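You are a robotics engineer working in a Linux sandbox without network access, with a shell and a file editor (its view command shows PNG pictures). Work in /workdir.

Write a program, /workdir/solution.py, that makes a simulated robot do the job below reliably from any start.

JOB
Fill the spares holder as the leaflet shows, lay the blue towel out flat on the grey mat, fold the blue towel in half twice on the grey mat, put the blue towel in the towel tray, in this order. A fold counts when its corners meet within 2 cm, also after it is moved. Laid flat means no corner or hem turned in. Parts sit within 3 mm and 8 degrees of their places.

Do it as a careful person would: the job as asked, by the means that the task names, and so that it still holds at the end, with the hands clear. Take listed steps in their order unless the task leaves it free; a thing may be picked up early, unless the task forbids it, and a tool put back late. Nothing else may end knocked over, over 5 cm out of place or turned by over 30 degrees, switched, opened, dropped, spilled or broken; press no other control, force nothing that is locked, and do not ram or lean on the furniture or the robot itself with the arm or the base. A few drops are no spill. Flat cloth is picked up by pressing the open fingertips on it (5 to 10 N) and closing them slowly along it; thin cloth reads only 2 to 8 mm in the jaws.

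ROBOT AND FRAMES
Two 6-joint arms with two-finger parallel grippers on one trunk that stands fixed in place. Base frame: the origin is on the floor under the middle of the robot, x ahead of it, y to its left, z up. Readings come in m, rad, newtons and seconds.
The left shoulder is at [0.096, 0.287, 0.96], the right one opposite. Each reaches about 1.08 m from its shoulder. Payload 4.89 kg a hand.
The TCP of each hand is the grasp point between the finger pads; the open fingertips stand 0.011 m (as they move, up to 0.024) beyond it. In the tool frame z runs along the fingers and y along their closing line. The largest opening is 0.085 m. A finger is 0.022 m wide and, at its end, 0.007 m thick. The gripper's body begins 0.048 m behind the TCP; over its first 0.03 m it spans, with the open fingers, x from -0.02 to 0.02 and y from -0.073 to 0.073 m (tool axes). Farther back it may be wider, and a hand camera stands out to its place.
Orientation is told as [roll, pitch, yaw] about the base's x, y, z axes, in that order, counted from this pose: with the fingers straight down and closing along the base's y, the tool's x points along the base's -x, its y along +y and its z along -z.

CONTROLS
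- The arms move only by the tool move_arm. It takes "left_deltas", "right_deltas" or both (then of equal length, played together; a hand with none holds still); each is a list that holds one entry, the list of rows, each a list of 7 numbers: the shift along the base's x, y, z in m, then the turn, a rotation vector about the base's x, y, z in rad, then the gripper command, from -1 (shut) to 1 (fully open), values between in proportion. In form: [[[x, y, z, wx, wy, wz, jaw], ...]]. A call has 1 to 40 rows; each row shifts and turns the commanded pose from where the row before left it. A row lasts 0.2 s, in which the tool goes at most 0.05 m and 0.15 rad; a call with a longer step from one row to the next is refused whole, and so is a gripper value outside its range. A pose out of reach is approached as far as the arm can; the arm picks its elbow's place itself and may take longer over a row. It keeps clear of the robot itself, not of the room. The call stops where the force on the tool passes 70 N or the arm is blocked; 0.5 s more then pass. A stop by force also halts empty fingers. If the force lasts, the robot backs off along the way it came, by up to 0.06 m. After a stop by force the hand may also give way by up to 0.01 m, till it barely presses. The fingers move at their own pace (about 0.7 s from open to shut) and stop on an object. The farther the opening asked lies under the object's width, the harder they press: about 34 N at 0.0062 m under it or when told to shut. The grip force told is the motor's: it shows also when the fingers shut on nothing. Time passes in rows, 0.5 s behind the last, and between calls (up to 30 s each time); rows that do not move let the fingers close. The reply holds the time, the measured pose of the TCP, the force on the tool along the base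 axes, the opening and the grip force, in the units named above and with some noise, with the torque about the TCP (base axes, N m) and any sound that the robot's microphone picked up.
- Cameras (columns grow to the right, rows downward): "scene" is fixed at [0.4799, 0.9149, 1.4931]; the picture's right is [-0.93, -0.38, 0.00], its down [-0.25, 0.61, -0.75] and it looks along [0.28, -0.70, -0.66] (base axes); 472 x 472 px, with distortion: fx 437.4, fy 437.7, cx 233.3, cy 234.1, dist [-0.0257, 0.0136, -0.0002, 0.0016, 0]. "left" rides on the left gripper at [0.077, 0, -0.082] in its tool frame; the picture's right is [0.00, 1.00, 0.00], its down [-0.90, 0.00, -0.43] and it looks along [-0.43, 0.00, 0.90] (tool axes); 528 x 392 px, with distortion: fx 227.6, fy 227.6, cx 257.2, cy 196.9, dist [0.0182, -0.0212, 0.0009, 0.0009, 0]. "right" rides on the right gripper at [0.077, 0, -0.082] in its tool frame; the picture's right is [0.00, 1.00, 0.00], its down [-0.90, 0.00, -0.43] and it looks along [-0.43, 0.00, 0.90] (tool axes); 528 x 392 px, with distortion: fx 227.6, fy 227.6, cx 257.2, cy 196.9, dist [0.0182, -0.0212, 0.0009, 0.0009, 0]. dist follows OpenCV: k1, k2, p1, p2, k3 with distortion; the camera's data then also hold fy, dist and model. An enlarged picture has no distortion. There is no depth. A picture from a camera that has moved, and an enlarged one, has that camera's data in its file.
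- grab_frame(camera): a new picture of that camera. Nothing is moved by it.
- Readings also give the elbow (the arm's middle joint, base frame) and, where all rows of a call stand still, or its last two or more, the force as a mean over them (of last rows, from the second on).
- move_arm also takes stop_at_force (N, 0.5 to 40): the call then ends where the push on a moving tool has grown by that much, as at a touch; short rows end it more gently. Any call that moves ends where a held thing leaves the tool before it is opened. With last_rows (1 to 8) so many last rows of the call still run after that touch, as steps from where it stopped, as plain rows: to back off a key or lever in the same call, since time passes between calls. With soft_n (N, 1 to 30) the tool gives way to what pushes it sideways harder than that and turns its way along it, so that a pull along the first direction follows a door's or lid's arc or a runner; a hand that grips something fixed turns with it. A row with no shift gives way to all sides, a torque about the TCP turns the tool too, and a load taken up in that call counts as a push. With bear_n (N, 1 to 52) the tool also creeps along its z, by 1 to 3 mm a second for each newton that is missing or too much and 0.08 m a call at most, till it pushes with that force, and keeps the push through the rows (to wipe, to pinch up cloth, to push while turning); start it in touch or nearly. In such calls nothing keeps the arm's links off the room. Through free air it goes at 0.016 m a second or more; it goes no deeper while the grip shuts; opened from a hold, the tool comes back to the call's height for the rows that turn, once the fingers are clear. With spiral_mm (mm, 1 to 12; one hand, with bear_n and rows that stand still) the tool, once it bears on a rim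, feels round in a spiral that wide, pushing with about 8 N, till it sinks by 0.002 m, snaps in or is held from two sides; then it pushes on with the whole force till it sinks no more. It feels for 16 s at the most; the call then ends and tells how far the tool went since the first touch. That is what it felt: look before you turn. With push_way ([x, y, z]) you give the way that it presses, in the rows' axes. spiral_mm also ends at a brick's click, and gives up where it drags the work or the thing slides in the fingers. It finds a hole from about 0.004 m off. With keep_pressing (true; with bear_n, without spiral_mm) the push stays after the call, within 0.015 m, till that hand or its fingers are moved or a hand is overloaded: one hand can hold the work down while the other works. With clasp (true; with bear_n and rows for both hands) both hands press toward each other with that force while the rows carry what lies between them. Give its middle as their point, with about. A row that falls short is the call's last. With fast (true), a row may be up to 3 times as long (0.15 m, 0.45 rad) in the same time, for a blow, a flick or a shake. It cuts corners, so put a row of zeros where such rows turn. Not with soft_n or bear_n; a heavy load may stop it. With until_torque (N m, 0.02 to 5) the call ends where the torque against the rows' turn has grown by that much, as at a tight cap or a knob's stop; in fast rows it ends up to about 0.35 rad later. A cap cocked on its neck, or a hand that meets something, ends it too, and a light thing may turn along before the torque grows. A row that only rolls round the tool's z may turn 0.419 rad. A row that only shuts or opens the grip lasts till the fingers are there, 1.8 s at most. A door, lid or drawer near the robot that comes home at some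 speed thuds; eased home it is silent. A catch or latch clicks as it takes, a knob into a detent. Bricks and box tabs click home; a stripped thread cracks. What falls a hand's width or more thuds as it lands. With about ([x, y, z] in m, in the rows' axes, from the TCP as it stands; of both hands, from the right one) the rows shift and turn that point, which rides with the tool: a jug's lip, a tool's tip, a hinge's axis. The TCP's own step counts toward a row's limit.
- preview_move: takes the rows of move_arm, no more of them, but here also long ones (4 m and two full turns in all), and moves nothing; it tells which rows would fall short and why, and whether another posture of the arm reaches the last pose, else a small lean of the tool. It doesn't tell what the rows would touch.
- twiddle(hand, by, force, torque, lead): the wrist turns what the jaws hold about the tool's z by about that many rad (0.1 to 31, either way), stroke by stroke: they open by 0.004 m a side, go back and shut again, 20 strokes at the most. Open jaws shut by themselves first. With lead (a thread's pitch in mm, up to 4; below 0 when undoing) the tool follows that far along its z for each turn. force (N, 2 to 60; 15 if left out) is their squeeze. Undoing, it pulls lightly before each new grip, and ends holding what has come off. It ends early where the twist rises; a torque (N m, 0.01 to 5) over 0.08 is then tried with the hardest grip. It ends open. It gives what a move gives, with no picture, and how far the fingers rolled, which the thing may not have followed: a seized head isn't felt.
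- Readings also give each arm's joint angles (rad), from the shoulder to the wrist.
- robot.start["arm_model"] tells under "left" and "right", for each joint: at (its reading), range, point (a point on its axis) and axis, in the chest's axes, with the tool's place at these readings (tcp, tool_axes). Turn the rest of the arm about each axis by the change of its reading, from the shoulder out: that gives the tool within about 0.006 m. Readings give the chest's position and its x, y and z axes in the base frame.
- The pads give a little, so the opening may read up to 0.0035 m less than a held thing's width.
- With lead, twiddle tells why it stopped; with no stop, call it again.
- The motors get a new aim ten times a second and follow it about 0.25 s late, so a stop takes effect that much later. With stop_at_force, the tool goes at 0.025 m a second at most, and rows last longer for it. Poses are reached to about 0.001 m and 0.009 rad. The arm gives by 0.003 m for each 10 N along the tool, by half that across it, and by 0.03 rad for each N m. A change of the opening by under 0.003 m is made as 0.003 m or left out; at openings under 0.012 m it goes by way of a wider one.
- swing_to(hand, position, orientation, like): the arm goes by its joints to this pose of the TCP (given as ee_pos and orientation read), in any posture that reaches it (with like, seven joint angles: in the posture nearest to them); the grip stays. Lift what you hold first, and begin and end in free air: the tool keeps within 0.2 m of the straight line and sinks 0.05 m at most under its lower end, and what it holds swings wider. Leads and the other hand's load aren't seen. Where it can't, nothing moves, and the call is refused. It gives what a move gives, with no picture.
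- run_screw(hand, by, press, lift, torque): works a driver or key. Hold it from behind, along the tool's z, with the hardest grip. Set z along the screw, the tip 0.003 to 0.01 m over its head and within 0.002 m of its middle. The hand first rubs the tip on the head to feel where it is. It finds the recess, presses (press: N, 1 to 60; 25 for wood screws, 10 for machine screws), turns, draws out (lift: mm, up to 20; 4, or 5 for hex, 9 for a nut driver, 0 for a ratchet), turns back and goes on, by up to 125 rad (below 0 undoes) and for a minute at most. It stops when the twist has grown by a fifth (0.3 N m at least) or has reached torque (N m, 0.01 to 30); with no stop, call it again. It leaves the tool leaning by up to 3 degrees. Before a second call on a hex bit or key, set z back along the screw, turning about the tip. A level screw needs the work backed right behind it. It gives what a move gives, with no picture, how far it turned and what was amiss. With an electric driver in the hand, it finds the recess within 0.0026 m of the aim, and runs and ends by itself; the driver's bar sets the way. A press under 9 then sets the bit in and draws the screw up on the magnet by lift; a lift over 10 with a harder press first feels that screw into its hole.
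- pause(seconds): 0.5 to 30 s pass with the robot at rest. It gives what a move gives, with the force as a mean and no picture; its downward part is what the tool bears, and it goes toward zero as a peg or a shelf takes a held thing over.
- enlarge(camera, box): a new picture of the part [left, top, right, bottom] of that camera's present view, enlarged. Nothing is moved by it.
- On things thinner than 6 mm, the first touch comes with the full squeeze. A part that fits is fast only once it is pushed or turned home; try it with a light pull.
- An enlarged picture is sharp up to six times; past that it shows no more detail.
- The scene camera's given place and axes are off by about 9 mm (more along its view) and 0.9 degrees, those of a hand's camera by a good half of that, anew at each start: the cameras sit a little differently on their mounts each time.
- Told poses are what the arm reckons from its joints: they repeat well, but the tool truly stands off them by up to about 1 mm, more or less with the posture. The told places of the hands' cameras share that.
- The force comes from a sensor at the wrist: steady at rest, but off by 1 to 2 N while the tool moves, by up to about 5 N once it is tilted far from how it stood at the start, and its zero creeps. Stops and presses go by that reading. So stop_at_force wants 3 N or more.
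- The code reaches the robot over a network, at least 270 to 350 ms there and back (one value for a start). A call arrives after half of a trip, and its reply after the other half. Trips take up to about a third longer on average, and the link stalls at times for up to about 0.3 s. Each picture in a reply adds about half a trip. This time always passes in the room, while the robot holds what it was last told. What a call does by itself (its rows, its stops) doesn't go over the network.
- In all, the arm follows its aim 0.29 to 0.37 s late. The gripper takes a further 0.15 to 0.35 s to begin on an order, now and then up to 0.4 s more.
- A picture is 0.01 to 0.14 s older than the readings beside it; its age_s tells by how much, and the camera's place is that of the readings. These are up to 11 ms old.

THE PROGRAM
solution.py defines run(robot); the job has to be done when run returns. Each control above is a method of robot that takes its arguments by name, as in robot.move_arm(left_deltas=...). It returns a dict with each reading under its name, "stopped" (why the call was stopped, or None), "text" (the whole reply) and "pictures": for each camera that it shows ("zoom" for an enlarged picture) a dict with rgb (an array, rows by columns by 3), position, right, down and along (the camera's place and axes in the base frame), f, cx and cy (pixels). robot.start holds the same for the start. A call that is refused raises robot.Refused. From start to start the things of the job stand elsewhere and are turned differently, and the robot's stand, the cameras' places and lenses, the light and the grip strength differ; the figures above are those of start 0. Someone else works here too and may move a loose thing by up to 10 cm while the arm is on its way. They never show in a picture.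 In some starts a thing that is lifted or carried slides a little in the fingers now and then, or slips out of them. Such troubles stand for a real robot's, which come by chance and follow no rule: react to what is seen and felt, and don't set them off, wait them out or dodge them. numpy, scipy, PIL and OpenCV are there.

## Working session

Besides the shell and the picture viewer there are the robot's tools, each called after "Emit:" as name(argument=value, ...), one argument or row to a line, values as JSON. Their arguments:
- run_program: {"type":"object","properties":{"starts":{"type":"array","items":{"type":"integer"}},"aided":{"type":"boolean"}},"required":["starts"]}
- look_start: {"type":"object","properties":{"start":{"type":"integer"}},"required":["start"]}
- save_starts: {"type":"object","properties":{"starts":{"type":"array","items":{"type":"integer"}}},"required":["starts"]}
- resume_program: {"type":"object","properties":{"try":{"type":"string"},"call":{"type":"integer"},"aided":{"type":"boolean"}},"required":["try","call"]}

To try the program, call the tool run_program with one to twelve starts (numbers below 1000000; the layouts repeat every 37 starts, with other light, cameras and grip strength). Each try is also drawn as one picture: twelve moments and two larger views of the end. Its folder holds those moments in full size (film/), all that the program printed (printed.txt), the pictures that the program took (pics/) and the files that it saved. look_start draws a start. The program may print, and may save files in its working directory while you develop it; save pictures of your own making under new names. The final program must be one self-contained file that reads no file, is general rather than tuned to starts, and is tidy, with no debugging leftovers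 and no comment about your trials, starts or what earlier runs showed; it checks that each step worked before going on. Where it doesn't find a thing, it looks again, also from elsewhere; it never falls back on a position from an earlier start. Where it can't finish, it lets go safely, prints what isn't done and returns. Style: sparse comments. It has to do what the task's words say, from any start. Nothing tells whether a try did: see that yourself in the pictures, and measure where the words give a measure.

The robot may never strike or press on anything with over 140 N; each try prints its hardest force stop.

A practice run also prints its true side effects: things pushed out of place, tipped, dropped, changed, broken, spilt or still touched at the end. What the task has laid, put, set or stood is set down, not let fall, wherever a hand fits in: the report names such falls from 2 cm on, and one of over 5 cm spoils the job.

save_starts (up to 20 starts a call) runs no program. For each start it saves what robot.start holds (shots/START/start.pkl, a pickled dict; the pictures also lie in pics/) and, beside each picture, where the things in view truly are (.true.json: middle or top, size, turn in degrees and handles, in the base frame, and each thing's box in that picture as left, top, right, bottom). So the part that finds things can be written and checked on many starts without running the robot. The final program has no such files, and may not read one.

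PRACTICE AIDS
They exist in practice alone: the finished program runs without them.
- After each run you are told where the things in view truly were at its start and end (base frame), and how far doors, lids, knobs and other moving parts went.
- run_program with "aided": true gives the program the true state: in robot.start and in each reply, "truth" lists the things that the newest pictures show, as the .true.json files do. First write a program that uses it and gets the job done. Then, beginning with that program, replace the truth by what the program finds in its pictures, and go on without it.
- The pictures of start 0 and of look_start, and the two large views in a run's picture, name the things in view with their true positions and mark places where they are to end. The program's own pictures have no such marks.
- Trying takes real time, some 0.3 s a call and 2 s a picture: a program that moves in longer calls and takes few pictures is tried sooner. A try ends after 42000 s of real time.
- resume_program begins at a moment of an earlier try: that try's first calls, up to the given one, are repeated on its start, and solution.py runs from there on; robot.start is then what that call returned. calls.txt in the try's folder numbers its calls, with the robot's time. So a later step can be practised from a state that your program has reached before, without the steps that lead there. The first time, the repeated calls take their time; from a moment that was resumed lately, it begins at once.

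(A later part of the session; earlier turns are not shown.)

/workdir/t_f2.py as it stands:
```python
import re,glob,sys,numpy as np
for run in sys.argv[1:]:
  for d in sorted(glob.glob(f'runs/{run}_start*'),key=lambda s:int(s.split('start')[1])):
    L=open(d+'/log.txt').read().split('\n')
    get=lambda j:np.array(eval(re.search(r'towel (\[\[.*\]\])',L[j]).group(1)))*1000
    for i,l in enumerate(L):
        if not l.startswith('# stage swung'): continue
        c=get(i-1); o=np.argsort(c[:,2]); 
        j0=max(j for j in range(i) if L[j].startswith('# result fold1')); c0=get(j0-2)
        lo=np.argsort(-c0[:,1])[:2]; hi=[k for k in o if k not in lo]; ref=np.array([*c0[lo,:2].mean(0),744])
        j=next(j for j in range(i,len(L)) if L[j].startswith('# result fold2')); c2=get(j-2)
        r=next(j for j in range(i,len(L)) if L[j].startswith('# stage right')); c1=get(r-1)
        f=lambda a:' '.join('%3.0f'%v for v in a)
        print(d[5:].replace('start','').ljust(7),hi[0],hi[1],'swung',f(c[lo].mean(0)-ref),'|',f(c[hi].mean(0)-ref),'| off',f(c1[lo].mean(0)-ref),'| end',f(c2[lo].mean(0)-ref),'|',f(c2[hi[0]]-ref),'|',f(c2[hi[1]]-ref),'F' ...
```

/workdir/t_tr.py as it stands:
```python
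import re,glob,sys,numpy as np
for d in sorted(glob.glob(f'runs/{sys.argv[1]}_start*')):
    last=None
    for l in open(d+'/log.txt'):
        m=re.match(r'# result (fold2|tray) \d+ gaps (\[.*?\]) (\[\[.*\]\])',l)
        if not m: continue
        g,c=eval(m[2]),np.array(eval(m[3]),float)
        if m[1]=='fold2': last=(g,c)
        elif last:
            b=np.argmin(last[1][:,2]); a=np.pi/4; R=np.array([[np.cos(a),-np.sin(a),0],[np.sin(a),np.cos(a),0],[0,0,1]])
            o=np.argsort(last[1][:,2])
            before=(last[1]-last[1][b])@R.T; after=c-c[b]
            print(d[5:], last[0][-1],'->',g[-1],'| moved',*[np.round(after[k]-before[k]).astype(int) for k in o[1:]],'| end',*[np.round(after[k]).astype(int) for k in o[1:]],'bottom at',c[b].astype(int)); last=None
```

```bash
cd /workdir; cat src/40_cloth.py
```

```text
TOWEL = (0.275, 0.313)
FIRM, HELD = 0.0012, 0.0002
PINCH = 0.036
OVERHANG = 0.017


def blueness(rgb):
    f = cv2.GaussianBlur(rgb.astype(np.float32), (0, 0), 0.7)
    return (f[..., 2] - 0.5 * (f[..., 0] + f[..., 1])) / (f.mean(-1) + 12)


class Shape:
    """The towel's outline on the table."""

    def __init__(self, image, grid):
        self.image, self.grid = image, grid
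        blue = blueness(image)
        strong = cv2.morphologyEx((blue > 0.3).astype(np.uint8), cv2.MORPH_OPEN, np.ones((5, 5)))
        labels, count = ndimage.label(strong)
        if not count:
            raise Trouble("no towel in view")
        core = labels == 1 + np.argmax(np.bincount(labels.ravel())[1:])
        rim = ndimage.binary_dilation(core, iterations=6)
        around = ndimage.binary_dilation(rim, iterations=6) & ~rim
        level = 0.55 * np.median(blue[around]) + 0.45 * np.median(blue[core])
        mask = ((blue > level) & rim | core).astype(np.uint8)
        contour = max(cv2.findContours(mask, cv2.RETR_EXTERNAL, cv2.CHAIN_APPROX_NONE)[0], key=cv2.contourArea)
        self.mask = cv2.drawContours(np.zeros_like(mask), [contour], -1, 1, -1)
        self.outline = grid.place(contour[:, 0])
        self.share = self.mask.sum() * grid.cell ** 2 / np.prod(TOWEL)
        self.middle = grid.place(np.array(ndimage.center_of_mass(self.mask))[::-1])

    def tip(self, way, near=None, within=0.04):
        points = self.outline
        if near is not None:
            points = points[np.linalg.norm(points - near, axis=1) < within]
        return points[points @ way > (points @ way).max() - 0.0008].mean(0)

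    def nearest(self, point):
        return self.outline[np.argmin(np.linalg.norm(self.outline - point, axis=1))]

    def inward(self, point, radius=0.045):
        cells = self.grid.place(np.argwhere(self.mask)[:, ::-1])
        return unit(cells[np.linalg.norm(cells - point, axis=1) < radius].mean(0) - point)

    def hems(self):
        """Straight stretches of the outline, each as (start, end), the cloth lying on its left."""
        points = self.outline
        if cv2.contourArea(points.astype(np.float32), True) < 0:
            points = points[::-1]
        nodes = cv2.approxPolyDP(points.astype(np.float32), 0.007, True)[:, 0].astype(float)
        return list(zip(nodes, np.roll(nodes, -1, 0)))

    def corners(self):
        """Square corners with straight sides: (place, way inward)."""
        found = []
        hems = self.hems()
        for (a, b), (_, c) in zip(hems, hems[1:] + hems[:1]):
            bend = wrap(bearing(c - b) - bearing(b - a))
            if abs(bend - np.pi / 2) < 0.4 and min(distance(a, b), distance(b, c)) > 0.035:
                way = unit(unit(a - b) + unit(c - b))
                found.append((self.tip(-way, b, 0.02), way))
        return found

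    def size(self):
        return np.sort(cv2.minAreaRect(self.outline.astype(np.float32) * 1000)[1]) / 1000

    def quad(self):
        """The outline's tips toward the corners of the rectangle round it, anticlockwise."""
        box = cv2.boxPoints(cv2.minAreaRect(self.outline.astype(np.float32) * 1000)) / 1000
        box = box[np.argsort([bearing(b - box.mean(0)) for b in box])]
        ways = [unit(unit(box[k] - box[k - 1]) + unit(box[k] - box[(k + 1) % 4])) for k in range(4)]
        return np.array([self.tip(way) for way in ways])

    def named(self, quad=None):
        """The four tips by (near or far, hand)."""
        quad = self.quad() if quad is None else quad
        first = np.argmax(quad @ [1, 1])
        keys = (("far", "left"), ("near", "left"), ("near", "right"), ("far", "right"))
        return dict(zip(keys, np.roll(quad, -first, 0)))

    def hem_crossings(self):
        """Where the hems would meet at each tip of the quad."""
        quad, crossings = self.quad(), []
        for k, tip in enumerate(quad):
            normals, offsets = [], []
            for way in (unit(quad[k - 1] - tip), unit(quad[(k + 1) % 4] - tip)):
                along, aside = np.array([way, across(way)]) @ (self.outline - tip).T
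                points = np.vstack([tip, tip + 0.1 * way, self.outline[(abs(along - 0.075) < 0.05) & (abs(aside) < 0.04)]])
                line = cv2.fitLine(np.float32(points * 1000), cv2.DIST_L1, 0, 0.01, 0.01).ravel()
                normals.append(across(line))
                offsets.append(across(line) @ line[2:] / 1000)
            crossings.append(np.linalg.lstsq(normals, offsets, rcond=None)[0])
        return np.array(crossings)

    def shortfalls(self):
        """By how much the worst side and the worst tip fall short of a flat towel's."""
        ideal = self.hem_crossings()
        sides = np.linalg.norm(ideal - np.roll(ideal, 1, 0), axis=1)
        wanted = np.tile(TOWEL if sides[::2].sum() < sides[1::2].sum() else TOWEL[::-1], 2)
        return (wanted - sides).max(), max((tip - p) @ unit(ideal.mean(0) - p) for tip, p in zip(self.quad(), ideal))

    def is_flat(self):
        side, tip = self.shortfalls()
        return self.share > 0.97 and side < 0.011 and tip < 0.012


class TowelWork:
    """Ways of looking at the towel and of handling it."""

    def __init__(self, arms, bench):
        self.arms, self.bench = arms, bench
        self.mat, self.mat_z, self.table_z = bench.mat, bench.mat_z, bench.table_z
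        self.grid = Grid(self.mat + [0.02, -0.17], np.array([0.29, 0.5]), 0.001)
        self.lane = float(np.clip(-0.3 * self.mat[1] - 0.005, -0.02, 0.01))
        self.holding, self.tray = set(), None

    def note(self, *a):
        pass

    def touching(self, hand, xy, z, yaw, width, lean=(0.0, 0.0)):
        """Fingertips at xy and z, leaning only so that both fingers stay level."""
        way = heading(yaw) * np.sign(heading(yaw) @ self.arms.outward(hand, xy))
        p = self.arms.tips(hand, xy, z, yaw, lean, width, way)
        if np.hypot(*p[4:]) > 0.75:
            raise Trouble(f"the {hand} hand can't reach the towel")
        return p

    def level_yaw(self, hand, xy, yaw, width):
        """The yaw next to the wanted one at which the hand can touch down at xy."""
        radial = bearing(self.arms.outward(hand, xy))
        for turn in (0, 0.25, 0.5, 0.8, 1.6):
            tried = yaw + np.clip(wrap(radial - yaw, np.pi), -turn, turn)
            try:
                if np.hypot(*self.touching(hand, xy, self.mat_z, tried, width)[4:]) < 0.62:
                    break
            except Trouble:
                pass
        return tried

    def look_from(self, hand, offset, lean=0.25):
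        arms, other = self.arms, OTHER[hand]
        leg = {hand: arms.tips(hand, self.mat + offset, self.table_z + 0.32, 0, (lean, 0)), hand + "_width": FULL_OPEN}
        if other not in self.holding:
            leg[other] = self.bench.aside(other)
        arms.move(leg)
        return arms.look(hand)

    def survey(self, hand="right", y=-0.1, x=-0.14):
        """Look at the towel from above with an empty hand."""
        for offset in ((x, y), (-0.16, -0.35 * (hand == "right")), (-0.16, 0.1)):
            try:
                shape = Shape(self.look_from(hand, offset).plan(self.grid, self.mat_z + 0.002), self.grid)
            except Trouble:
                continue
            if shape.share > 0.1:
                self.note("survey", shape)
                return shape
        raise Trouble("the towel was not found")

    def close_up(self, hand, xy, *ways, within=0.028, pixels=130):
        """The cloth's tips toward these ways, near a place under the hand; or None."""
        grid = Grid(xy, 0.06, 0.0005)
        view = self.arms.look_at(hand, np.append(xy, self.mat_z), pixels)
        with contextlib.suppress(Trouble):
            shape = Shape(view.plan(grid, self.bench.floor(xy) + 0.002), grid)
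            if distance(shape.nearest(xy), xy) < within:
                return [shape.tip(way, xy, within) for way in ways]
        return None

    def look_at_tips(self, edges):
        """Hover over tips of the cloth, each given with its way inward and a yaw, and find them exactly."""
        arms = self.arms
        arms.move({**{h: arms.tips(h, tip + 0.01 * into, self.mat_z + 0.11, yaw) for h, (tip, into, yaw) in edges.items()},
                   **{h + "_width": 0.07 for h in edges}})
        found = {}
        for h, (tip, into, yaw) in edges.items():
            exact = self.close_up(h, tip, -into)
            if not exact or abs((exact[0] - tip) @ into) > 0.02:
                raise Trouble("the towel is no longer where it lay")
            self.note("tip", h, exact[0], (exact[0] - tip) * 1000)
            found[h] = (exact[0], into, yaw)
        return found

    def close_on(self, spots, width, creep):
        """Press the open fingertips down and close them; the hand moves by creep as they do."""
        arms = self.arms
        arms.move({**{h: arms.above(h, p, 0.05) for h, p in spots.items()}, **{h + "_width": width for h in spots}, "rows": 2})
        beside_mat = any(abs(fingertips(p)[1] - self.mat[1]) > MAT / 2 for p in spots.values())
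        arms.move({h: shifted(p, -0.003 * p[4:], 0.003) for h, p in spots.items()}, **({"stop_at_force": 6} if beside_mat else {}))
        arms.move({**{h: arms.aim[h] for h in spots}, "rows": 5}, bear_n=6)
        most = {h: shifted(arms.aim[h], creep[h] * (width - 0.013) / 2) for h in spots}
        shut = {h: shifted(most[h], creep[h] * 0.005) for h in spots}
        arms.move({**most, **{h + "_width": 0.013 for h in spots}, "gently": True, "rows": 4},
                  {**shut, **{h + "_width": 0.0 for h in spots}}, bear_n=6)
        arms.move({**{h: raised(arms.aim[h], 0.018) for h in spots}, "step": 0.009})
        self.holding |= {h for h in spots if arms.width(h) >= FIRM}
        self.note("grip", width, [(h, arms.width(h), round(float(np.hypot(*spots[h][4:])), 2)) for h in spots])

    def pinch(self, grips):
        """Pinch up a ridge at each place, along its yaw."""
        for width in (PINCH + 0.006, PINCH + 0.016):
            spots = {h: self.touching(h, xy, self.mat_z, yaw, width) for h, (xy, yaw) in grips.items() if h not in self.holding}
            if spots:
                self.close_on(spots, width, {h: np.zeros(2) for h in spots})
        if set(grips) - self.holding:
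            raise Trouble("the towel would not be pinched")

    def gather(self, edges, depth, width, tilt=0.0):
        """One finger holds the cloth down at this depth from its edge; the other sweeps toward it.

        edges gives each hand the edge's point, the way inward and the yaw.
        """
        spots, creep = {}, {}
        for h, (edge, into, yaw) in edges.items():
            yaw = self.level_yaw(h, edge, yaw, width)
            creep[h] = across(heading(yaw)) * np.sign(across(heading(yaw)) @ into)
            middle = edge + into * depth - creep[h] * width / 2
            spots[h] = self.touching(h, middle, float(self.bench.floor(edge)), yaw, width, creep[h] * tilt)
        self.close_on(spots, width, creep)

    def nip(self, edges):
        """Pinch up a ridge just inside each tip, which spares the tip."""
        for width in (PINCH - 0.004, PINCH + 0.006, PINCH + 0.015):
            wanted = {h: edge for h, edge in edges.items() if h not in self.holding}
            if wanted:
                self.gather(self.look_at_tips(wanted), width + 0.012, width)
        if set(edges) - self.holding:
            raise Trouble("a tip of the towel would not be picked up")

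    def take_tip(self, hand, tip, into):
        radial = bearing(self.arms.outward(hand, tip))
        self.nip({hand: (tip, into, radial + np.clip(wrap(bearing(into) + SIDE[hand] * np.pi / 2 - radial), -2.7, 2.7))})

    def carry(self, *legs):
        stopped = self.arms.move(*legs)
        lost = {h for h in self.holding if self.arms.width(h) < HELD}
        self.holding -= lost
        if lost or stopped:
            raise Trouble(f"the towel slipped from the {lost.pop()} hand" if lost else stopped)

    def let_go(self, *hands, away=(0, 0)):
        arms = self.arms
        arms.move({h + "_width": 0.035 for h in hands})
        arms.move({h: shifted(arms.aim[h], np.multiply(away, 0.3), 0.03) for h in hands}, {h: arms.above(h, shifted(arms.aim[h], away), 0.09) for h in hands})
        self.holding -= set(hands)

    def spread(self, ways, width=PINCH):
        """Press down and open, which draws the pinched ridge flat; each hand moves its way as it opens."""
        arms = self.arms
        spots = {h: fingertips(arms.aim[h])[:2] - 0.008 * way for h, way in ways.items()}
        arms.move({**{h: self.touching(h, xy, self.bench.floor(xy) + 0.004, arms.aim[h][3], 0.0) for h, xy in spots.items()}, "step": 0.007})
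        arms.move({**{h: arms.aim[h] for h in ways}, "rows": 6}, bear_n=6)

        def opened(w, more=0.0):
            sink = tip_length(w) - tip_length(0)
            return {**{h: shifted(arms.aim[h], way * (w / 2 + more), sink) for h, way in ways.items()}, **{h + "_width": w for h in ways}}

        arms.move(opened(0.013), {**opened(width + 0.005), "gently": True, "rows": 5}, {**opened(width + 0.005, 0.008), "rows": 3}, bear_n=6)
        arms.move({**{h: raised(arms.aim[h], 0.015) for h in ways}, "step": 0.008}, {h: arms.above(h, arms.aim[h], 0.08) for h in ways})
        self.holding -= set(ways)

    def wipe_out(self, ways, depth, z):
        """Open, tip the held edge outward with the inner finger and pat it down on height z."""
        arms = self.arms
        ends = {h: fingertips(arms.aim[h])[:2] + way * (depth + 0.004) for h, way in ways.items()}

        def at(dz):
            return {h: arms.tips(h, ends[h], z + dz, lean=arms.aim[h][4:], width=0.016) for h in ways}

        arms.move({h + "_width": 0.016 for h in ways})
        arms.move({**at(0.005), "step": 0.012}, {**at(0), "rows": 2}, {**at(0.07), "step": 0.035})
        self.holding -= set(ways)

    def drag(self, strokes):
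        """Press the closed fingertips on the cloth and slide it from one place to another."""
        arms = self.arms
        spots = {}
        for h, (start, end) in strokes.items():
            lean = max((arms.tips(h, xy, self.mat_z)[4:] for xy in (start, end)), key=np.linalg.norm)
            spots[h] = arms.tips(h, start, self.bench.floor(start) + 0.004, 0.0, lean)
        arms.move({**{h: arms.above(h, p, 0.04) for h, p in spots.items()}, **{h + "_width": 0.0 for h in spots}, "rows": 4}, spots)
        arms.move({**spots, "rows": 7}, {**{h: shifted(spots[h], b - a) for h, (a, b) in strokes.items()}, "step": 0.007}, bear_n=5.5)
        arms.move({h: arms.above(h, arms.aim[h], 0.06) for h in spots})

    def iron(self, strokes, length=0.072):
        """One finger holds the cloth down while the other strokes it outward, up to a place; each stroke is that place and its way."""
        arms, spots, ways = self.arms, {}, {}
        for h, (end, way) in strokes.items():
            yaw = self.level_yaw(h, end, wrap(bearing(way) + SIDE[h] * np.pi / 2), length)
            ways[h] = across(heading(yaw)) * np.sign(across(heading(yaw)) @ way)
            lean = self.touching(h, end, self.mat_z, yaw, 0.0)[4:]
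            spots[h] = self.touching(h, end - ways[h] * length, self.mat_z + 0.004, yaw, 0.013, lean)
        arms.move({**{h: arms.above(h, p, 0.04) for h, p in spots.items()}, **{h + "_width": 0.013 for h in spots}, "rows": 3}, spots)
        arms.move({**spots, "rows": 5}, bear_n=5)
        sink = tip_length(length + 0.007) - tip_length(0.013)
        arms.move({**{h: shifted(arms.aim[h], way * (length - 0.006) / 2, sink) for h, way in ways.items()},
                   **{h + "_width": length + 0.007 for h in spots}, "gently": True, "rows": 9}, bear_n=5)
        arms.move({**{h: raised(arms.aim[h], 0.015) for h in spots}, "step": 0.008}, {h: arms.above(h, arms.aim[h], 0.07) for h in spots})

    def clamp(self, places, toe_in=0.0):
        """Take what overhangs the table's edge by its faces, each hand lying nearly level at its y."""
        arms = self.arms

        def level(hand, lean, back, width, dz=0.0):
            p = pose((self.bench.edge, places[hand]), self.table_z + 0.002 + dz, -SIDE[hand] * (np.pi / 2 + toe_in), lean * heading(-SIDE[hand] * toe_in))
            axes = axes_of(p)
            p[1:3] -= axes[1:, 2] * tip_length(0)
            p[0] -= back + axes[0, 2] * tip_length(width) + abs(axes[0, 0]) * 0.011 - abs(axes[0, 1]) * width / 2
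            return p

        leans = {h: next((k for k in np.arange(1.45, 1, -0.02) if arms.spare_bend(h, level(h, k, 0.04, 0.056)) > 0.05), 1.0) for h in places}

        def at(back, width, dz=0.0):
            return {**{h: level(h, k, back, width, dz) for h, k in leans.items()}, **{h + "_width": width for h in places}}

        self.carry(at(0.04, 0.056, 0.1), at(0.04, 0.056), {**at(0.004, 0.056), "step": 0.013})
        if arms.move({**at(0.005, 0.013), "gently": True, "rows": 7}):
            arms.move({**at(0.005, 0.013), "rows": 2})
        felt = arms.move({**at(-0.006, 0.013), "step": 0.001}, stop_at_force=3)
        beyond = min(arms.aim[h][0] - at(0, 0.013)[h][0] for h in places)
        arms.move({**at(0.002 - beyond, 0.013), "rows": 2}, {h + "_width": 0.0 for h in places})
        self.note("grip", "clamp", bool(felt), beyond, [(h, arms.width(h), round(float(leans[h]), 2)) for h in places])
        self.bench.edge += beyond if felt else 0
        self.holding |= {h for h in places if arms.width(h) > HELD}
        if set(places) - self.holding:
            raise Trouble("the overhanging corners would not be picked up")

    def set_down(self):
        """Whatever the hands may still hold is drawn out on the mat and let go."""
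        arms = self.arms
        shut = [h for h in HANDS if arms.opening[h] < 0.012]
        laden = any(h in self.holding or arms.aim[h][2] > self.mat_z + 0.06 for h in shut)
        arms.move({h: raised(arms.aim[h], max(0.0, self.mat_z + 0.08 - fingertips(arms.aim[h])[2])) for h in HANDS})
        for h in set(HANDS) - set(shut):
            arms.move({h: self.bench.aside(h)})
        if laden:
            y = {h: self.mat[1] + (SIDE[h] * 0.12 if len(shut) == 2 else -0.02) for h in shut}
            arms.move({h: arms.tips(h, (self.mat[0] + 0.03, y[h]), fingertips(arms.aim[h])[2], 0) for h in shut})
            arms.move({h: arms.tips(h, (self.mat[0] - 0.14, y[h]), self.mat_z + 0.018, 0) for h in shut})
        if shut:
            self.let_go(*shut)

    def recover(self, trouble):
        print(f"Starting over, because {trouble}.")
        self.note("trouble", str(trouble))
        try:
            self.set_down()
        except Trouble:
            self.let_go(*HANDS)

    def diagonals(self, corners, end):
        other = "near" if end == "far" else "far"
        return {h: unit(unit(corners[other, h] - corners[end, h]) + unit(corners[end, OTHER[h]] - corners[end, h])) for h in HANDS}

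    def lay(self, goals, way, run, drop, leans=None, low=0.022):
        """Glide the hanging towel this way onto the mat, its lower hem trailing, till the fingertips are at their goals."""
        def at(back, height, step=0.03):
            return {**{h: self.arms.tips(h, xy - way * back, self.mat_z + height, lean=leans[h] if leans else (0, 0)) for h, xy in goals.items()}, "step": step}

        self.carry(at(run, drop + 0.02), {**at(run, drop + 0.02), "rows": 3}, at(run - 0.07, drop - 0.035, 0.02),
                   at(0.04, low + 0.018), at(0, low, 0.015))


class Spreading(TowelWork):
    """Lays the towel out flat on the mat."""

    def trail(self):
        """Let the towel hang from the right hand and draw it out along the table."""
        arms, top = self.arms, 0.455
        here = arms.aim["right"][:2]

        def at(x, y, height):
            return {"right": arms.tips("right", self.mat + [x, y], self.table_z + height, 0.0), "step": 0.04}

        self.carry({"right": arms.tips("right", ((here[0] + self.mat[0] - 0.09) / 2, here[1]), self.table_z + 0.28)},
                   at(-0.08, -0.1, top), at(-0.05, 0.08, top), {**at(-0.05, 0.08, top), "rows": 3}, at(-0.05, 0.0, top - 0.06),
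                   at(-0.07, -0.18, 0.24), at(-0.1, -0.38, 0.05), at(-0.1, -0.42, 0.012))

    def span(self):
        return distance(*(fingertips(self.arms.aim[h])[:2] for h in HANDS))

    def pair(self, middle, height, span, yaws):
        """Both hands side by side at this span round a middle, which is told from the mat's."""
        return {h: self.arms.tips(h, self.mat + middle + [0, SIDE[h] * span / 2], self.mat_z + height, yaw) for h, yaw in zip(HANDS, yaws)}

    def hang(self, middle, height, span, most, wanted, yaws=(0, 0), step=0.008):
        """Lift the towel and draw the hands apart until it pulls with the wanted force; returns their span."""
        arms = self.arms

        def pull_at(span):
            poses = self.pair(middle, height, span, yaws)
            self.carry(poses, {**poses, "rows": 2})
            return (arms.force("right")[1] - arms.force("left")[1]) / 2

        self.carry({h: arms.above(h, arms.aim[h], 0.1) for h in HANDS}, self.pair(middle, height, min(span, self.span()), yaws))
        slack = pull_at(span)
        while span < most:
            span += step
            pull = pull_at(span) - slack
            if pull > 0.8:
                span += (wanted - pull) / 500
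                break
        self.note("span", span, pull)
        return span

    def comb(self, span, yaws, depth, low):
        """Lower the hanging towel in front of the table and draw it over the edge, which combs its lower hem out."""
        end = np.array([depth - MAT / 2 + 0.022 - low / 2, self.lane])
        run = self.mat[0] + end[0] - self.bench.edge + 0.055
        path = ((1, 1.15, 0.04), (1, 0.58, 0.04), (0.8, 0.35, 0.02), (0.43, 0.15, 0.02), (0.17, 0.06, 0.02), (0, 0, 0.02))
        self.carry(*({**self.pair(end - [run * back, 0], low + depth * height, span, yaws), "step": step} for back, height, step in path))

    def awkwardness(self, hand, xy):
        """How far a place lies beyond easy reach, toward the table's edge or toward the holder."""
        return max(0, distance(xy, self.arms.root[hand][:2]) - 0.97, self.bench.edge + 0.005 - xy[0], xy[1] - self.mat[1] - 0.17)

    def near_tray(self, shape):
        return self.tray is not None and (np.abs(shape.outline - self.tray) < TRAY / 2).all(1).any()

    def out_of_tray(self, shape):
        """Pinch the towel well away from the tray's rim and draw it out onto the table."""
        cells = shape.grid.place(np.argwhere(shape.mask)[:, ::-1])
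        from_hem = ndimage.distance_transform_edt(shape.mask)[shape.mask > 0] * shape.grid.cell
        from_rim = np.abs((np.abs(cells - self.tray) - TRAY / 2).max(1))
        xy = cells[np.argmax(np.minimum(from_hem, 0.03) + np.minimum(from_rim, 0.06) - 0.1 * cells[:, 0])]
        self.pinch({"right": (xy, 0.0)})
        self.trail()
        self.spread({"right": np.array([0, -1.0])})

    def open_out(self, shape):
        """From a heap to nearly flat: find a corner, then the diagonal, then take the top layer's corner."""
        arms = self.arms
        tips = [tip for tip, _ in shape.corners() if not self.awkwardness("right", tip)] or shape.outline
        tip = max(tips, key=lambda p: distance(p, shape.middle) - 3 * self.awkwardness("right", p))
        for least in (0.335, 0.32, 0.31, 0.3):
            arms.move({"left": self.bench.aside("left")})
            self.take_tip("right", tip, shape.inward(tip))
            self.trail()
            shape = self.survey("left", 0.0)
            held = fingertips(arms.aim["right"])[:2]
            tip = shape.outline[np.argmax(np.linalg.norm(shape.outline - held, axis=1))]
            length = distance(tip, held)
            self.note("length", length)
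            if length > least:
                break
            self.spread({"right": np.array([0, -1.0])})
        else:
            raise Trouble("no corner of the towel was found")
        self.take_tip("left", tip, shape.inward(tip))
        span = self.hang((-0.1, -0.02), 0.24, min(length - 0.06, 0.315), 0.385, 0.6)
        self.lay({h: self.mat + [0.06, SIDE[h] * span / 2 - 0.02] for h in HANDS}, np.array([1.0, 0]), 0.23, 0.21)
        self.spread({"left": np.array([0, 1.0])})
        self.take_peak(self.survey("left", 0.05))
        yaws = (-np.pi / 4, -3 * np.pi / 4)
        span = np.clip(self.span() - 0.012, 0.18, 0.22)
        self.note("apart", self.span())
        self.comb(self.hang((-0.1, self.lane), 0.35, span, 0.3, 1.0, yaws), yaws, 0.27, 0.012)
        self.wipe_out({h: unit([1, SIDE[h]]) for h in HANDS}, 0.026, self.mat_z + 0.002)

    def take_peak(self, shape):
        """The towel lies doubled along its diagonal: pinch where its two free corners overlap, which takes the upper one."""
        nearest = shape.outline[:, 0].min()
        band = shape.outline[shape.outline[:, 0] < nearest + 0.03, 1]
        overlap = np.array([max(nearest - 0.03 + np.ptp(band) / 2, nearest - 0.004), (band.min() + band.max()) / 2])
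        for width, least in ((PINCH + 0.006, 0.002), (PINCH + 0.016, FIRM)):
            self.holding.discard("left")
            self.gather({"left": (overlap, np.array([1.0, 0]), -np.pi / 2)}, width + 0.016, width, 0.04)
            if self.arms.width("left") >= least:
                return
        raise Trouble("the top layer would not be pinched")

    def slide_to_edge(self, shape):
        """Slide the towel till its near corners overhang the table's edge; returns their y."""
        for least in (0.009, 0.007, 0.004, 0.002):
            tips, corners = shape.named(), shape.named(shape.hem_crossings())
            near = {h: tips["near", h] for h in HANDS}
            overhangs = [self.bench.edge - shape.tip(np.array([-1.0, 0]), xy, 0.035)[0] for xy in near.values()]
            self.note("overhang", [round(v * 1000) for v in overhangs])
            if min(overhangs) > least:
                return {h: xy[1] + np.clip(corners["near", h][1] - xy[1], -0.008, 0.008) for h, xy in near.items()}
            if least > 0.002:
                hem = near["left"] - near["right"]
                inward, half = -across(unit(hem)), np.linalg.norm(hem) / 2
                self.drag({h: (xy + 0.052 * inward - SIDE[h] * 0.025 * unit(hem),
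                               np.array([self.bench.edge - OVERHANG + 0.046, self.mat[1] + self.lane + SIDE[h] * (half - 0.023)])) for h, xy in near.items()})
                shape = self.survey(x=-0.22)
        raise Trouble("the towel would not slide to the table's edge")

    def turn_over(self, shape, low=0.04):
        """Take the near corners by their faces, comb the far hem out and lay the towel on its other side."""
        arms = self.arms
        self.clamp({h: y - SIDE[h] * 0.018 for h, y in self.slide_to_edge(shape).items()}, 0.2)
        yaws = (-np.pi / 2, np.pi / 2)
        self.carry({h: arms.tips(h, fingertips(arms.aim[h])[:2] + [0.01, 0], self.mat_z + 0.035, yaw, (0.3, 0)) for h, yaw in zip(HANDS, yaws)})
        span = self.hang((self.bench.edge - self.mat[0], self.lane), 0.35, self.span() - 0.004, 0.3, 1.0, yaws, 0.005)
        self.comb(span, yaws, TOWEL[int(span < 0.268)] - OVERHANG + 0.004, low)
        arms.move({h + "_width": 0.014 for h in HANDS})
        self.holding.clear()
        ends = {h: fingertips(arms.aim[h])[:2] + [0.02 + low / 2, 0] for h in HANDS}
        arms.move({**{h: arms.tips(h, ends[h], self.mat_z + 0.6 * low) for h in HANDS}, "step": 0.01}, {h: arms.tips(h, ends[h], self.mat_z + 0.1) for h in HANDS})

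    def lies_flat(self, shape):
        """A far corner that curls up looks flat from the robot's side, so those are also seen from above."""
        if not shape.is_flat() or np.abs(shape.outline - self.mat).max() > MAT / 2 + 0.002:
            return False
        arms, corners = self.arms, shape.named(shape.hem_crossings())
        arms.move({**{h: arms.tips(h, corners["far", h], self.mat_z + 0.12, -SIDE[h] * np.pi / 2) for h in HANDS}, **{h + "_width": 0.07 for h in HANDS}})
        for h, way in self.diagonals(corners, "far").items():
            tip = self.close_up(h, corners["far", h], -way, within=0.04)
            self.note("far", h, tip and (tip[0] - corners["far", h]) @ way * 1000)
            if not tip or (tip[0] - corners["far", h]) @ way > 0.014:
                return False
        return True

    def smooth_near_corners(self, shape):
        """Iron out the near corners that fall short; returns the towel's shape after that."""
        tips, corners = shape.named(), shape.named(shape.hem_crossings())
        strokes = {h: (corners["near", h], -way) for h, way in self.diagonals(corners, "near").items()
                   if (tips["near", h] - corners["near", h]) @ way > 0.008 and corners["near", h][0] > self.bench.edge + 0.015}
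        if not strokes:
            return shape
        self.iron(strokes)
        self.note("ironed", list(strokes))
        return self.survey()

    def lay_flat(self):
        """Returns the towel's shape once it lies flat on the mat."""
        turns, combed = 0, False
        for _ in range(14):
            try:
                shape = self.survey()
                if combed and self.lies_flat(shape):
                    return shape
                corners, combed = shape.named(shape.hem_crossings()), False
                hem = corners["near", "left"] - corners["near", "right"]
                if self.near_tray(shape):
                    self.out_of_tray(shape)
                elif shape.share < 0.7 or turns > 3 or np.linalg.norm(hem) < TOWEL[0] - 0.02 or abs(hem[0]) > 0.6 * hem[1]:
                    turns = 0
                    self.open_out(shape)
                else:
                    turns += 1
                    self.turn_over(self.smooth_near_corners(shape))
                    combed = True
                    self.note("turned")
            except Trouble as trouble:
                self.recover(trouble)
        return None
```

```bash
cd /workdir; cat src/50_fold.py src/90_main.py; cat exp/e30.py build.sh
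```

```text
ASLANT = -np.pi / 4
TWO_LAYERS = 0.00205


class Folding(Spreading):
    """Folds the flat towel twice and brings it to the tray."""

    def scoop(self, edge, into, yaw, depth):
        """The right hand sweeps a folded edge up from the mat, with all its layers."""
        for _ in range(2):
            self.gather({"right": (edge, into, yaw)}, depth, depth + 0.015, 0.11)
            if "right" in self.holding:
                return
        raise Trouble("the towel's folded edge would not be picked up")

    def first_fold(self, shape, overhang=0.02, inset=0.022):
        """Lift the towel by its middle line, so that the halves fall together, and lay it down aslant.

        Its nearest corner then stands out over the table's edge, where both layers can be taken at once.
        """
        arms, corners = self.arms, shape.named(shape.hem_crossings())
        ends = {h: (corners["near", h] + corners["far", h]) / 2 for h in HANDS}
        line = unit(ends["left"] - ends["right"])
        grips = {h: (xy + line * (line @ (shape.nearest(xy) - xy) - SIDE[h] * inset), bearing(-SIDE[h] * line)) for h, xy in ends.items()}
        arms.move({h: arms.tips(h, xy, self.mat_z + 0.12, yaw) for h, (xy, yaw) in grips.items()})
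        self.pinch(grips)
        span = distance(grips["left"][0], grips["right"][0]) + 0.004
        drop = TOWEL[int(span + 2 * inset < 0.298)] / 2 - 0.015
        way = heading(ASLANT)
        middle = across(way) * (span / 2 + inset - 0.002) + way * drop
        middle = np.array([self.bench.edge - overhang + middle[0], self.mat[1] - 0.015 + (drop - 0.015) / 2 * way[1]])
        goals = {h: middle + SIDE[h] * across(way) * span / 2 for h in HANDS}
        run, high = drop + 0.055, self.mat_z + drop + 0.02
        self.carry({**{h: arms.tips(h, xy + SIDE[h] * line * 0.002, high) for h, (xy, _) in grips.items()}, "step": 0.025},
                   *({h: arms.tips(h, middle - part * run * way + SIDE[h] * across(heading(part * ASLANT)) * span / 2, high, part * ASLANT - SIDE[h] * np.pi / 2)
                      for h in HANDS} for part in (0.33, 0.67, 1)))
        self.note("stage", "hung")
        self.lay(goals, way, run, drop, low=0.006)
        self.note("stage", "laid")

        def at(on, height):
            return {**{h: arms.tips(h, xy + on * way, self.mat_z + height, width=PINCH) for h, xy in goals.items()}, "step": 0.012}

        arms.move({h + "_width": PINCH for h in HANDS})
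        self.holding.clear()
        arms.move(at(0.008, 0.016), at(0.04, 0.014), {**at(0.04, 0.004), "rows": 3}, {**at(0.04, 0.07), "step": 0.035})

    def second_fold(self, shape, strict, depth=0.028):
        """The left hand takes the overhanging corners and the right hand the crease, and they swing that end over."""
        arms = self.arms
        corner, target = shape.tip(np.array([-1.0, 0])), shape.tip(np.array([0, 1.0]))
        target = np.mean(self.layer_ends(target, (0, 1))[0] or [target], 0)
        crossings = shape.hem_crossings()
        near, far = crossings[np.argmin(crossings[:, 1])], crossings[np.argmax(crossings[:, 0])]
        line, way = unit(far - near), unit(near - corner)
        self.note("overhang", (self.bench.edge - corner[0]) * 1000, np.degrees(bearing(line)), np.degrees(bearing(way)))
        arms.move({h: self.bench.aside(h) for h in HANDS})
        self.clamp({"left": corner[1]})
        if strict and arms.width("left") < TWO_LAYERS:
            raise Trouble("only one layer is in the left hand")
        held = fingertips(arms.aim["left"])[:2]
        crease, yaw = near - 0.02 * way, bearing(way) + np.pi
        arms.move({"right": arms.tips("right", crease + 0.05 * way, self.mat_z + 0.12, yaw)})
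        self.scoop(crease, across(way), yaw, depth)
        starts = {h: fingertips(arms.aim[h])[:2] for h in HANDS}
        inset = distance(held, corner)
        goals = {"left": target + inset * unit(unit(far - target) + unit(corner - target)) + 0.004 * way,
                 "right": far - 0.02 * unit(far - target) - depth * line}
        poses = (((1.0, -0.25), -1.3), ((0.6, -0.55), -0.8), ((0.3, -0.7), -0.4), ((0, -0.8), 0), ((0, -0.8), 0), ((0, -0.8), 0))
        arc = ((0.15, 0.04), (0.35, 0.08), (0.55, 0.085), (0.8, 0.035), (0.92, 0.008), (1, 0))
        for_each = []
        for (part, height), (lean, yaw) in zip(arc, poses):
            xy = {h: starts[h] + part * (goals[h] - starts[h]) for h in HANDS}
            for_each.append({"left": arms.tips("left", xy["left"], self.mat_z + 0.007 + max(height, 0.02), yaw, np.array(lean)),
                             "right": arms.tips("right", xy["right"], self.mat_z + 0.011 + height), "step": 0.02})
        self.carry(*for_each)
        self.note("stage", "swung")
        self.wipe_out({"right": line}, depth, self.mat_z + 0.008)
        arms.move({"right": shifted(arms.aim["right"], (0, -0.15), 0.05)}, {"right": self.bench.aside("right")})
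        self.note("stage", "right off")
        opened = shifted(arms.aim["left"], (0, -0.005), 0.005)
        arms.move({"left": opened, "left_width": 0.014, "rows": 5}, {"left": shifted(opened, (0, inset + 0.014), -0.008), "step": 0.008},
                  {"left": shifted(opened, (-0.02, inset + 0.016), 0.1)})
        self.holding.clear()
        self.note("stage", "fold2")
        pat = self.touching("left", target - [0, 0.017], self.mat_z + 0.008, 0.0, 0.014)
        arms.move({"left": raised(pat, 0.09)}, {"left": raised(pat, 0.025)}, {"left": pat, "step": 0.007})
        arms.move({"left": pat, "rows": 8}, bear_n=6)
        arms.move({"left": raised(pat, 0.02), "step": 0.007}, {"left": raised(pat, 0.1)})

    def find_tray(self):
        grid = Grid(self.mat + [0.12, -0.38], np.array([0.26, 0.3]), 0.002)
        for offset in ((-0.02, -0.33), (0.02, -0.42), (-0.08, -0.25)):
            view = self.look_from("right", offset, 0.3)
            middle, score = find_rectangle([view], grid, self.table_z + TRAY_RIM, TRAY)
            self.note("tray", middle, score)
            if score > 0.4:
                self.tray = middle
                return
        raise Trouble("the tray was not found")

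    def to_tray(self, shape, depth=0.04):
        """Draw the folded towel by its closed corner over the rim, so that it keeps its shape."""
        arms, closed = self.arms, shape.tip(np.array([0, -1.0]))
        into = shape.inward(closed, 0.08)
        diagonal = shape.tip(np.array([0, 1.0])) - closed
        way = -heading(bearing(diagonal) - ASLANT)
        closed, into, yaw = self.look_at_tips({"right": (closed, into, bearing(into) - np.pi / 2)})["right"]
        self.scoop(closed, into, yaw, depth)
        start, goal = closed + into * depth, self.tray + way * (np.hypot(*TOWEL) / 4 - 0.002 - depth)
        bend, yaw = goal - 0.2 * way, arms.aim["right"][3]
        path = ((start + 0.06 * unit(bend - start), 0.05, 0.3), (bend, 0.075, 0.8), (goal - 0.12 * way, 0.065, 1), (goal - 0.03 * way, 0.03, 1), (goal, 0.02, 1))
        self.carry(*({"right": arms.tips("right", xy, self.table_z + height, yaw - part * ASLANT), "step": 0.025} for xy, height, part in path))
        self.wipe_out({"right": way}, depth - 0.008, self.table_z + 0.013)

    def layer_ends(self, tip, out, back=0.01, height=0.12):
        """The outermost two of the layers' corners at a tip that points this way, and the line of sight to them."""
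        arms, hand = self.arms, "left" if tip[1] > 0.12 else "right"
        p = arms.tips(hand, tip + [CAMERA_PLACE[0] - back, 0], self.mat_z + height, 0.0)
        arms.move({hand: p, hand + "_width": FULL_OPEN, OTHER[hand]: self.bench.aside(OTHER[hand])})
        ends = self.close_up(hand, tip, *(heading(bearing(out) + turn) for turn in (-0.45, 0.45)), within=0.04, pixels=90)
        return ends, unit(p[:3] + axes_of(p) @ CAMERA_PLACE - [*tip, self.mat_z])

    def corner_gap(self, tip, out):
        """How far apart the layers' corners stand, seen from above and aslant."""
        gaps = [np.linalg.norm(np.cross(np.append(ends[0] - ends[1], 0), sight)) if ends else np.inf
                for ends, sight in (self.layer_ends(tip, out), self.layer_ends(tip, out, 0.16, 0.07))]
        self.note("gap", np.round(np.array(gaps) * 1000), "@", tip, out)
        return max(gaps)

    def check_fold(self, shape, folds, outs, strict):
        """Whether the corners meet that point these ways; a towel of the wrong size never passes."""
        sizes = [np.sort(np.divide(TOWEL, halves)) for halves in (((1, 2), (2, 1)) if folds == 1 else ((2, 2),))]
        excess = min((shape.size() - size for size in sizes), key=lambda e: np.abs(e).max())
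        self.note("box", shape.size() * 1000, shape.share)
        if excess.min() < -0.02 or excess.max() > 0.035 or abs(shape.share * 2 ** folds - 1.04) > 0.15:
            raise Trouble("the towel is out of its folds")
        tidy = excess.min() > -0.008 and excess.max() < 0.022 and shape.share * 2 ** folds < 1.11
        tidy = tidy and all(self.corner_gap(shape.tip(out), out) < 0.017 for out in map(unit, outs))
        if strict and not tidy:
            raise Trouble("the towel's corners don't meet")
        return tidy

    def fold_and_stow(self, tries=4):
        """Returns the steps that are left undone."""
        for tries_left in reversed(range(tries)):
            shape = self.lay_flat()
            if shape is None:
                return STEPS[1:]
            try:
                self.first_fold(shape)
                shape = self.survey(x=-0.22)
                self.note("result", "fold1", [shape.tip(np.array(w)) for w in ([-1., 0], [0, 1.])])
                self.check_fold(shape, 1, ((-1, 0), (0, 1)), tries_left)
                self.second_fold(shape, tries_left)
                self.find_tray()
                shape = self.survey(y=0.0)
                self.note("result", "fold2", [shape.tip(np.array([0, 1.]))])
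                self.check_fold(shape, 2, ((0, 1),), tries_left)
                self.to_tray(shape)
                self.find_tray()
                shape = self.survey(x=-0.02, y=-0.33)
                self.note("result", "tray", [self.tray])
                self.note("centre", (shape.middle - self.tray) * 1000, np.abs(shape.outline - self.tray).max(0) * 1000)
                if (np.abs(shape.outline - self.tray) > TRAY / 2 + 0.006).any():
                    raise Trouble("the towel is not wholly in the tray")
                return [] if self.check_fold(shape, 2, ((-1, 1),), tries_left) else STEPS[2:3]
            except Trouble as trouble:
                self.recover(trouble)
        return STEPS[2:]


def run(robot):
    arms, undone = Arms(robot), STEPS
    try:
        bench = Bench(arms)
        HolderWork(arms, bench).fill()
        undone = STEPS[1:]
        undone = Folding(arms, bench).fold_and_stow()
    except (Trouble, robot.Refused) as trouble:
        print(f"Stopping, because {trouble}.")
    arms.withdraw()
    print(f"Not done: {'; '.join(undone)}." if undone else "The job is done.")
_run, _init = run, Bench.__init__
def _logged(self, arms): _init(self, arms); log_bench(self)
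Bench.__init__ = _logged
def run(robot): _run(Spy(robot))
#!/bin/bash
cat src/[1-9]0_*.py src/dev.py "$@" > solution.py; python3 -c "import solution"; date
```

```bash
cd /workdir; python3 res.py 035; python3 t_tr.py 035; python3 t_f2.py 035; python3 t_tr.py 034
```

```text
== 39 (4835s): L355 .99 .94 T .91 .89 .86 T 1.01 .98 .97 <246 be picked up> L339 <303 each other's way> L331 L333 <382 each other's way> L333 L384 L263 L267 L360 .82 .80 .78 T .93 .97 .95 T .91 .84 T 1.00 .97 .95 T .91 L367 L297 L298 L320 <750 each other's way>
== 40 (1270s): L349 .99 .99 T F.0 
   f1@227 10,11 162x286/522 (13,1) (5,10) | f2@263 11 140x170/252 (8,6) | tr@281 22 141x174/272 (7,2)
== 43 (6688s): L345 .98 .99 T F.0 
   f1@227 5,6 161x285/522 (3,2) (2,7) | f2@263 10 141x170/251 (9,7) | tr@281 21 148x175/279 <281 corners don't meet> L188 L292 <347 where it lay> L254 L309 L329 .75 L334 <455 where it lay> L285 L292 L346 <545 each other's way> L319 L364 L348 L337 L349 L357 L326 L366 .74 L330 L313 L354 .94 i .94 .93 <996 be picked up> L360
== 44 (5819s): <53 from the fingers> <76 the gas lens> L364 <260 the measured one> L336 .79 L287 L330 L306 L306 L277 L325 <490 each other's way> L349 L336 .72 i .83 .79 T .98 .96 .97 T .98 i .98 .99 T .99 .98 .96 T .99 L347 <750 each other's way> FORCE@752 L337 <800 each other's way> L274 L302 L331 L340
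== 45 (1318s): L341 .98 .99 T F99 
   f1@227 2,9 162x286/523 (3,2) (3,4) | f2@263 9 138x164/251 (7,7) | tr@281 7 140x169/257 (7,10)
== 46 (1283s): L364 .98 .99 T F.0 
   f1@218 5,8 162x285/519 (8,2) (2,2) | f2@254 13 151x168/261 (12,10) | tr@272 9 143x164/254 (3,1)
== 47 (1250s): L337 .92 .92 T F.0 
   f1@219 4,8 160x286/522 (2,3) (2,3) | f2@255 5 136x166/248 (5,3) | tr@273 10 140x167/257 (3,1)
== 48 (1632s): L336 .97 .95 T 1.01 1.00 T F.0 F99 T F.0 
   f1@265 5,11 160x291/521 (11,6) (2,3) | f2@301 11 139x169/252 (11,12) | tr@319 12 139x168/257 (7,1)
== 49 (2595s): L338 L351 .70 L357 L364 .90 i .95 .96 T F99 
   f1@375 10,16 160x287/513 (1,1) (1,2) | f2@411 19 141x163/250 (3,6) | tr@429 25 142x174/270 (2,2)
== 50 (2406s): L353 .99 1.01 1.01 T F.0 
   f1@227 4,9 164x289/528 (2,1) (6,4) | f2@263 9 140x168/260 (3,3) | tr@281 12 141x180/263 <281 corners don't meet> L343 .94 .97 T F.0 
   f1@381 5,9 163x286/526 (3,1) (2,2) | f2@417 12 143x166/265 (6,7) | tr@435 9 142x173/262 (1,2)
== 51 (1362s): <73 from the fingers> <86 the gas lens> <119 from the fingers> L362 .98 .99 T F.0 
   f1@287 3,8 162x286/522 (1,1) (3,1) | f2@323 8 138x167/254 (2,7) | tr@341 12 141x172/265 (1,2)
== 52 (1275s): L355 .97 .99 T F.0 
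   f1@227 4,7 162x286/521 (12,3) (6,2) | f2@263 11 136x168/254 (7,6) | tr@281 11 139x169/260 (4,2)
035_start40 11 -> 22 | moved [4 3 1] [22  1  0] [22  0  0] | end [5 4 8] [18  0  8] [19 -1 11] bottom at [-94  63   1]
035_start43 10 -> 21 | moved [ 3 -1  2] [20 -3  2] [21 -2  1] | end [5 4 3] [18 -5  7] [19 -4  8] bottom at [-91  68   1]
035_start45 9 -> 7 | moved [ 3  0 -1] [ 8  0 -1] [ 6 -5  0] | end [4 2 0] [4 4 2] [5 3 4] bottom at [-82  68   5]
035_start46 13 -> 9 | moved [ 3  1 -1] [ 5  4 -1] [ 6 -6  4] | end [1 2 1] [-7  5  2] [-2  3  8] bottom at [-92  57   2]
035_start47 5 -> 10 | moved [ 0  0 -1] [ 3 -1  0] [ 3 -5  2] | end [0 3 1] [1 0 3] [ 4 -4  7] bottom at [-98  59   2]
035_start48 11 -> 12 | moved [ 3  1 -1] [11  2  0] [10 -4  0] | end [3 5 0] [3 5 4] [8 4 8] bottom at [-95  58   1]
035_start49 19 -> 25 | moved [2 7 2] [7 0 3] [ 6 -4  0] | end [-2 -3  3] [ 4 -1  8] [ 12 -20   8] bottom at [-47  61   1]
035_start50 9 -> 12 | moved [6 2 0] [8 0 0] [ 8 -2  1] | end [2 1 1] [ 5 -4  3] [ 5 -6  9] bottom at [-65  56   1]
035_start50 12 -> 9 | moved [-1  1  0] [5 1 0] [ 2 -4  3] | end [ 0 -1  1] [-3  7  2] [-3  4  8] bottom at [-48  62   1]
035_start51 8 -> 12 | moved [2 1 1] [ 7 -3 -2] [ 7 -6 -2] | end [0 0 2] [ 5 -7  2] [ 7 -7  6] bottom at [-89  65   4]
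035_start52 11 -> 11 | moved [3 3 1] [ 3 -5  2] [6 2 2] | end [ 1 -1  2] [-1 -5 10] [-1 -1 10] bottom at [-88  66   1]
035_40  3 0 swung   0   0   6 |  -1  -8  46 | off   0   0   6 | end   0   1   4 |  -5   3   9 |  -4   2  12 F [1.7, -1.3, -1.6] 0.0019
035_43  3 0 swung   2   2   2 |   0  -8  46 | off   2   2   2 | end   2   2   2 |  -4   1   6 |  -4   1   8 F [0.3, -4.0, -1.7] 0.0018
035_45  3 0 swung   0   0   5 |   1 -12  45 | off  -0   0   5 | end  -0   0   2 |  -2   4   5 |   4   6   6 F [5.0, -3.5, 0.0] 0.0019
035_46  3 0 swung   0  -0   4 |  -0  -9  45 | off   0  -0   4 | end   0  -0   2 |  -8   8   4 |   2  10   5 F [0.9, -0.6, 0.8] 0.002
035_47  3 0 swung   0   0   2 |   0 -10  45 | off   0   0   2 | end   0   0   2 |  -2   1   4 |   0  -1   6 F [0.4, -2.7, 1.7] 0.0026
035_48  3 0 swung   0   0   7 |  -2  -8  44 | off   0   0   6 | end  -0   1   2 |  -6   8   5 |   2   6   9 F [2.2, -2.6, -1.7] 0.0017
035_49  1 2 swung  -0   0   3 |   4 -14  38 | off  -0   0   3 | end  -1   1   2 |  -3 -13   9 |   1   4   6 F [0.0, -1.2, -0.2] 0.0019
035_50  3 0 swung   0   0   2 |  -2 -12  44 | off   0   0   2 | end   0   1   2 |  -3  -1   4 |  -3  -1   9 F [0.7, -1.9, 0.6] 0.002
035_50  0 3 swung   0   0   3 |   4  -6  47 | off   0   1   3 | end   0   2   2 |  -2  13   3 |   2  12   6 F [0.0, -1.3, 0.7] 0.002
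035_51  3 0 swung   0   0   2 |  -2 -12  44 | off   0   0   2 | end   0   0   2 |  -3  -1   6 |   0  -1  10 F [0.3, 1.0, 3.2] 0.0024
035_52  3 0 swung   0  -0   2 |   0  -8  45 | off   0  -0   2 | end   0   0   2 |  -5   4   9 |  -1   4   9 F [4.3, -0.9, 1.5] 0.0024
034_start27 20 -> 19 | moved [11  3  5] [2 2 3] [10 -6  5] | end [ 2 18  5] [2 2 6] [ 4 12  9] bottom at [-103   49    1]
034_start29 8 -> 9 | moved [3 3 1] [5 2 1] [ 7 -4  1] | end [2 2 3] [1 1 5] [ 3 -3  8] bottom at [-74  36   3]
034_start30 8 -> 10 | moved [ 4  0 -1] [ 5  0 -2] [ 4 -4  0] | end [ 4 -1  1] [ 2 -3  2] [ 3 -5  8] bottom at [-66  58   2]
034_start32 15 -> 17 | moved [12  4  1] [ 1  1 -2] [12 -8  1] | end [ 6 16  2] [2 1 0] [ 7  3 11] bottom at [-73  62   4]
034_start32 13 -> 12 | moved [2 0 1] [5 0 0] [ 7 -5  3] | end [1 3 3] [3 4 6] [ 3  4 11] bottom at [-69  58   1]
034_start33 8 -> 9 | moved [2 2 0] [5 3 1] [ 5 -1  1] | end [1 3 2] [1 4 4] [3 1 8] bottom at [-96  58   1]
034_start34 10 -> 8 | moved [ 0  1 -1] [7 2 0] [ 5 -6  1] | end [1 0 1] [0 2 2] [2 0 8] bottom at [-69  49   2]
034_start35 6 -> 12 | moved [1 1 1] [4 0 1] [ 5 -5  3] | end [1 0 3] [ 2 -2  5] [ 4 -6  9] bottom at [-95  64   1]
034_start36 18 -> 20 | moved [15 -1  4] [19 -2  4] [19 -7  4] | end [4 1 8] [ 5 -1  9] [ 7 -9 17] bottom at [-49  58   1]
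034_start36 22 -> 25 | moved [3 4 0] [ 8  0 -1] [10 -3 -2] | end [1 2 1] [ 5 -1 12] [15 -7 19] bottom at [-86  69   7]
034_start37 7 -> 12 | moved [0 0 0] [5 1 1] [ 3 -6  3] | end [ 1 -1  2] [ 2 -2  3] [ 2 -6 10] bottom at [-88  68   1]
034_start38 12 -> 12 | moved [2 1 2] [6 0 2] [ 7 -4  0] | end [3 3 4] [4 9 6] [5 5 7] bottom at [-82  47   2]
034_start41 13 -> 7 | moved [ 4  3 -1] [ 9 -1  0] [ 6 -5  1] | end [2 4 1] [-3  3  5] [0 2 6] bottom at [-44  47   1]
034_start42 9 -> 9 | moved [ 1  0 -1] [3 1 0] [ 2 -3 -1] | end [ 4 -1  3] [0 0 5] [ 3 -4  8] bottom at [-68  55   3]
```

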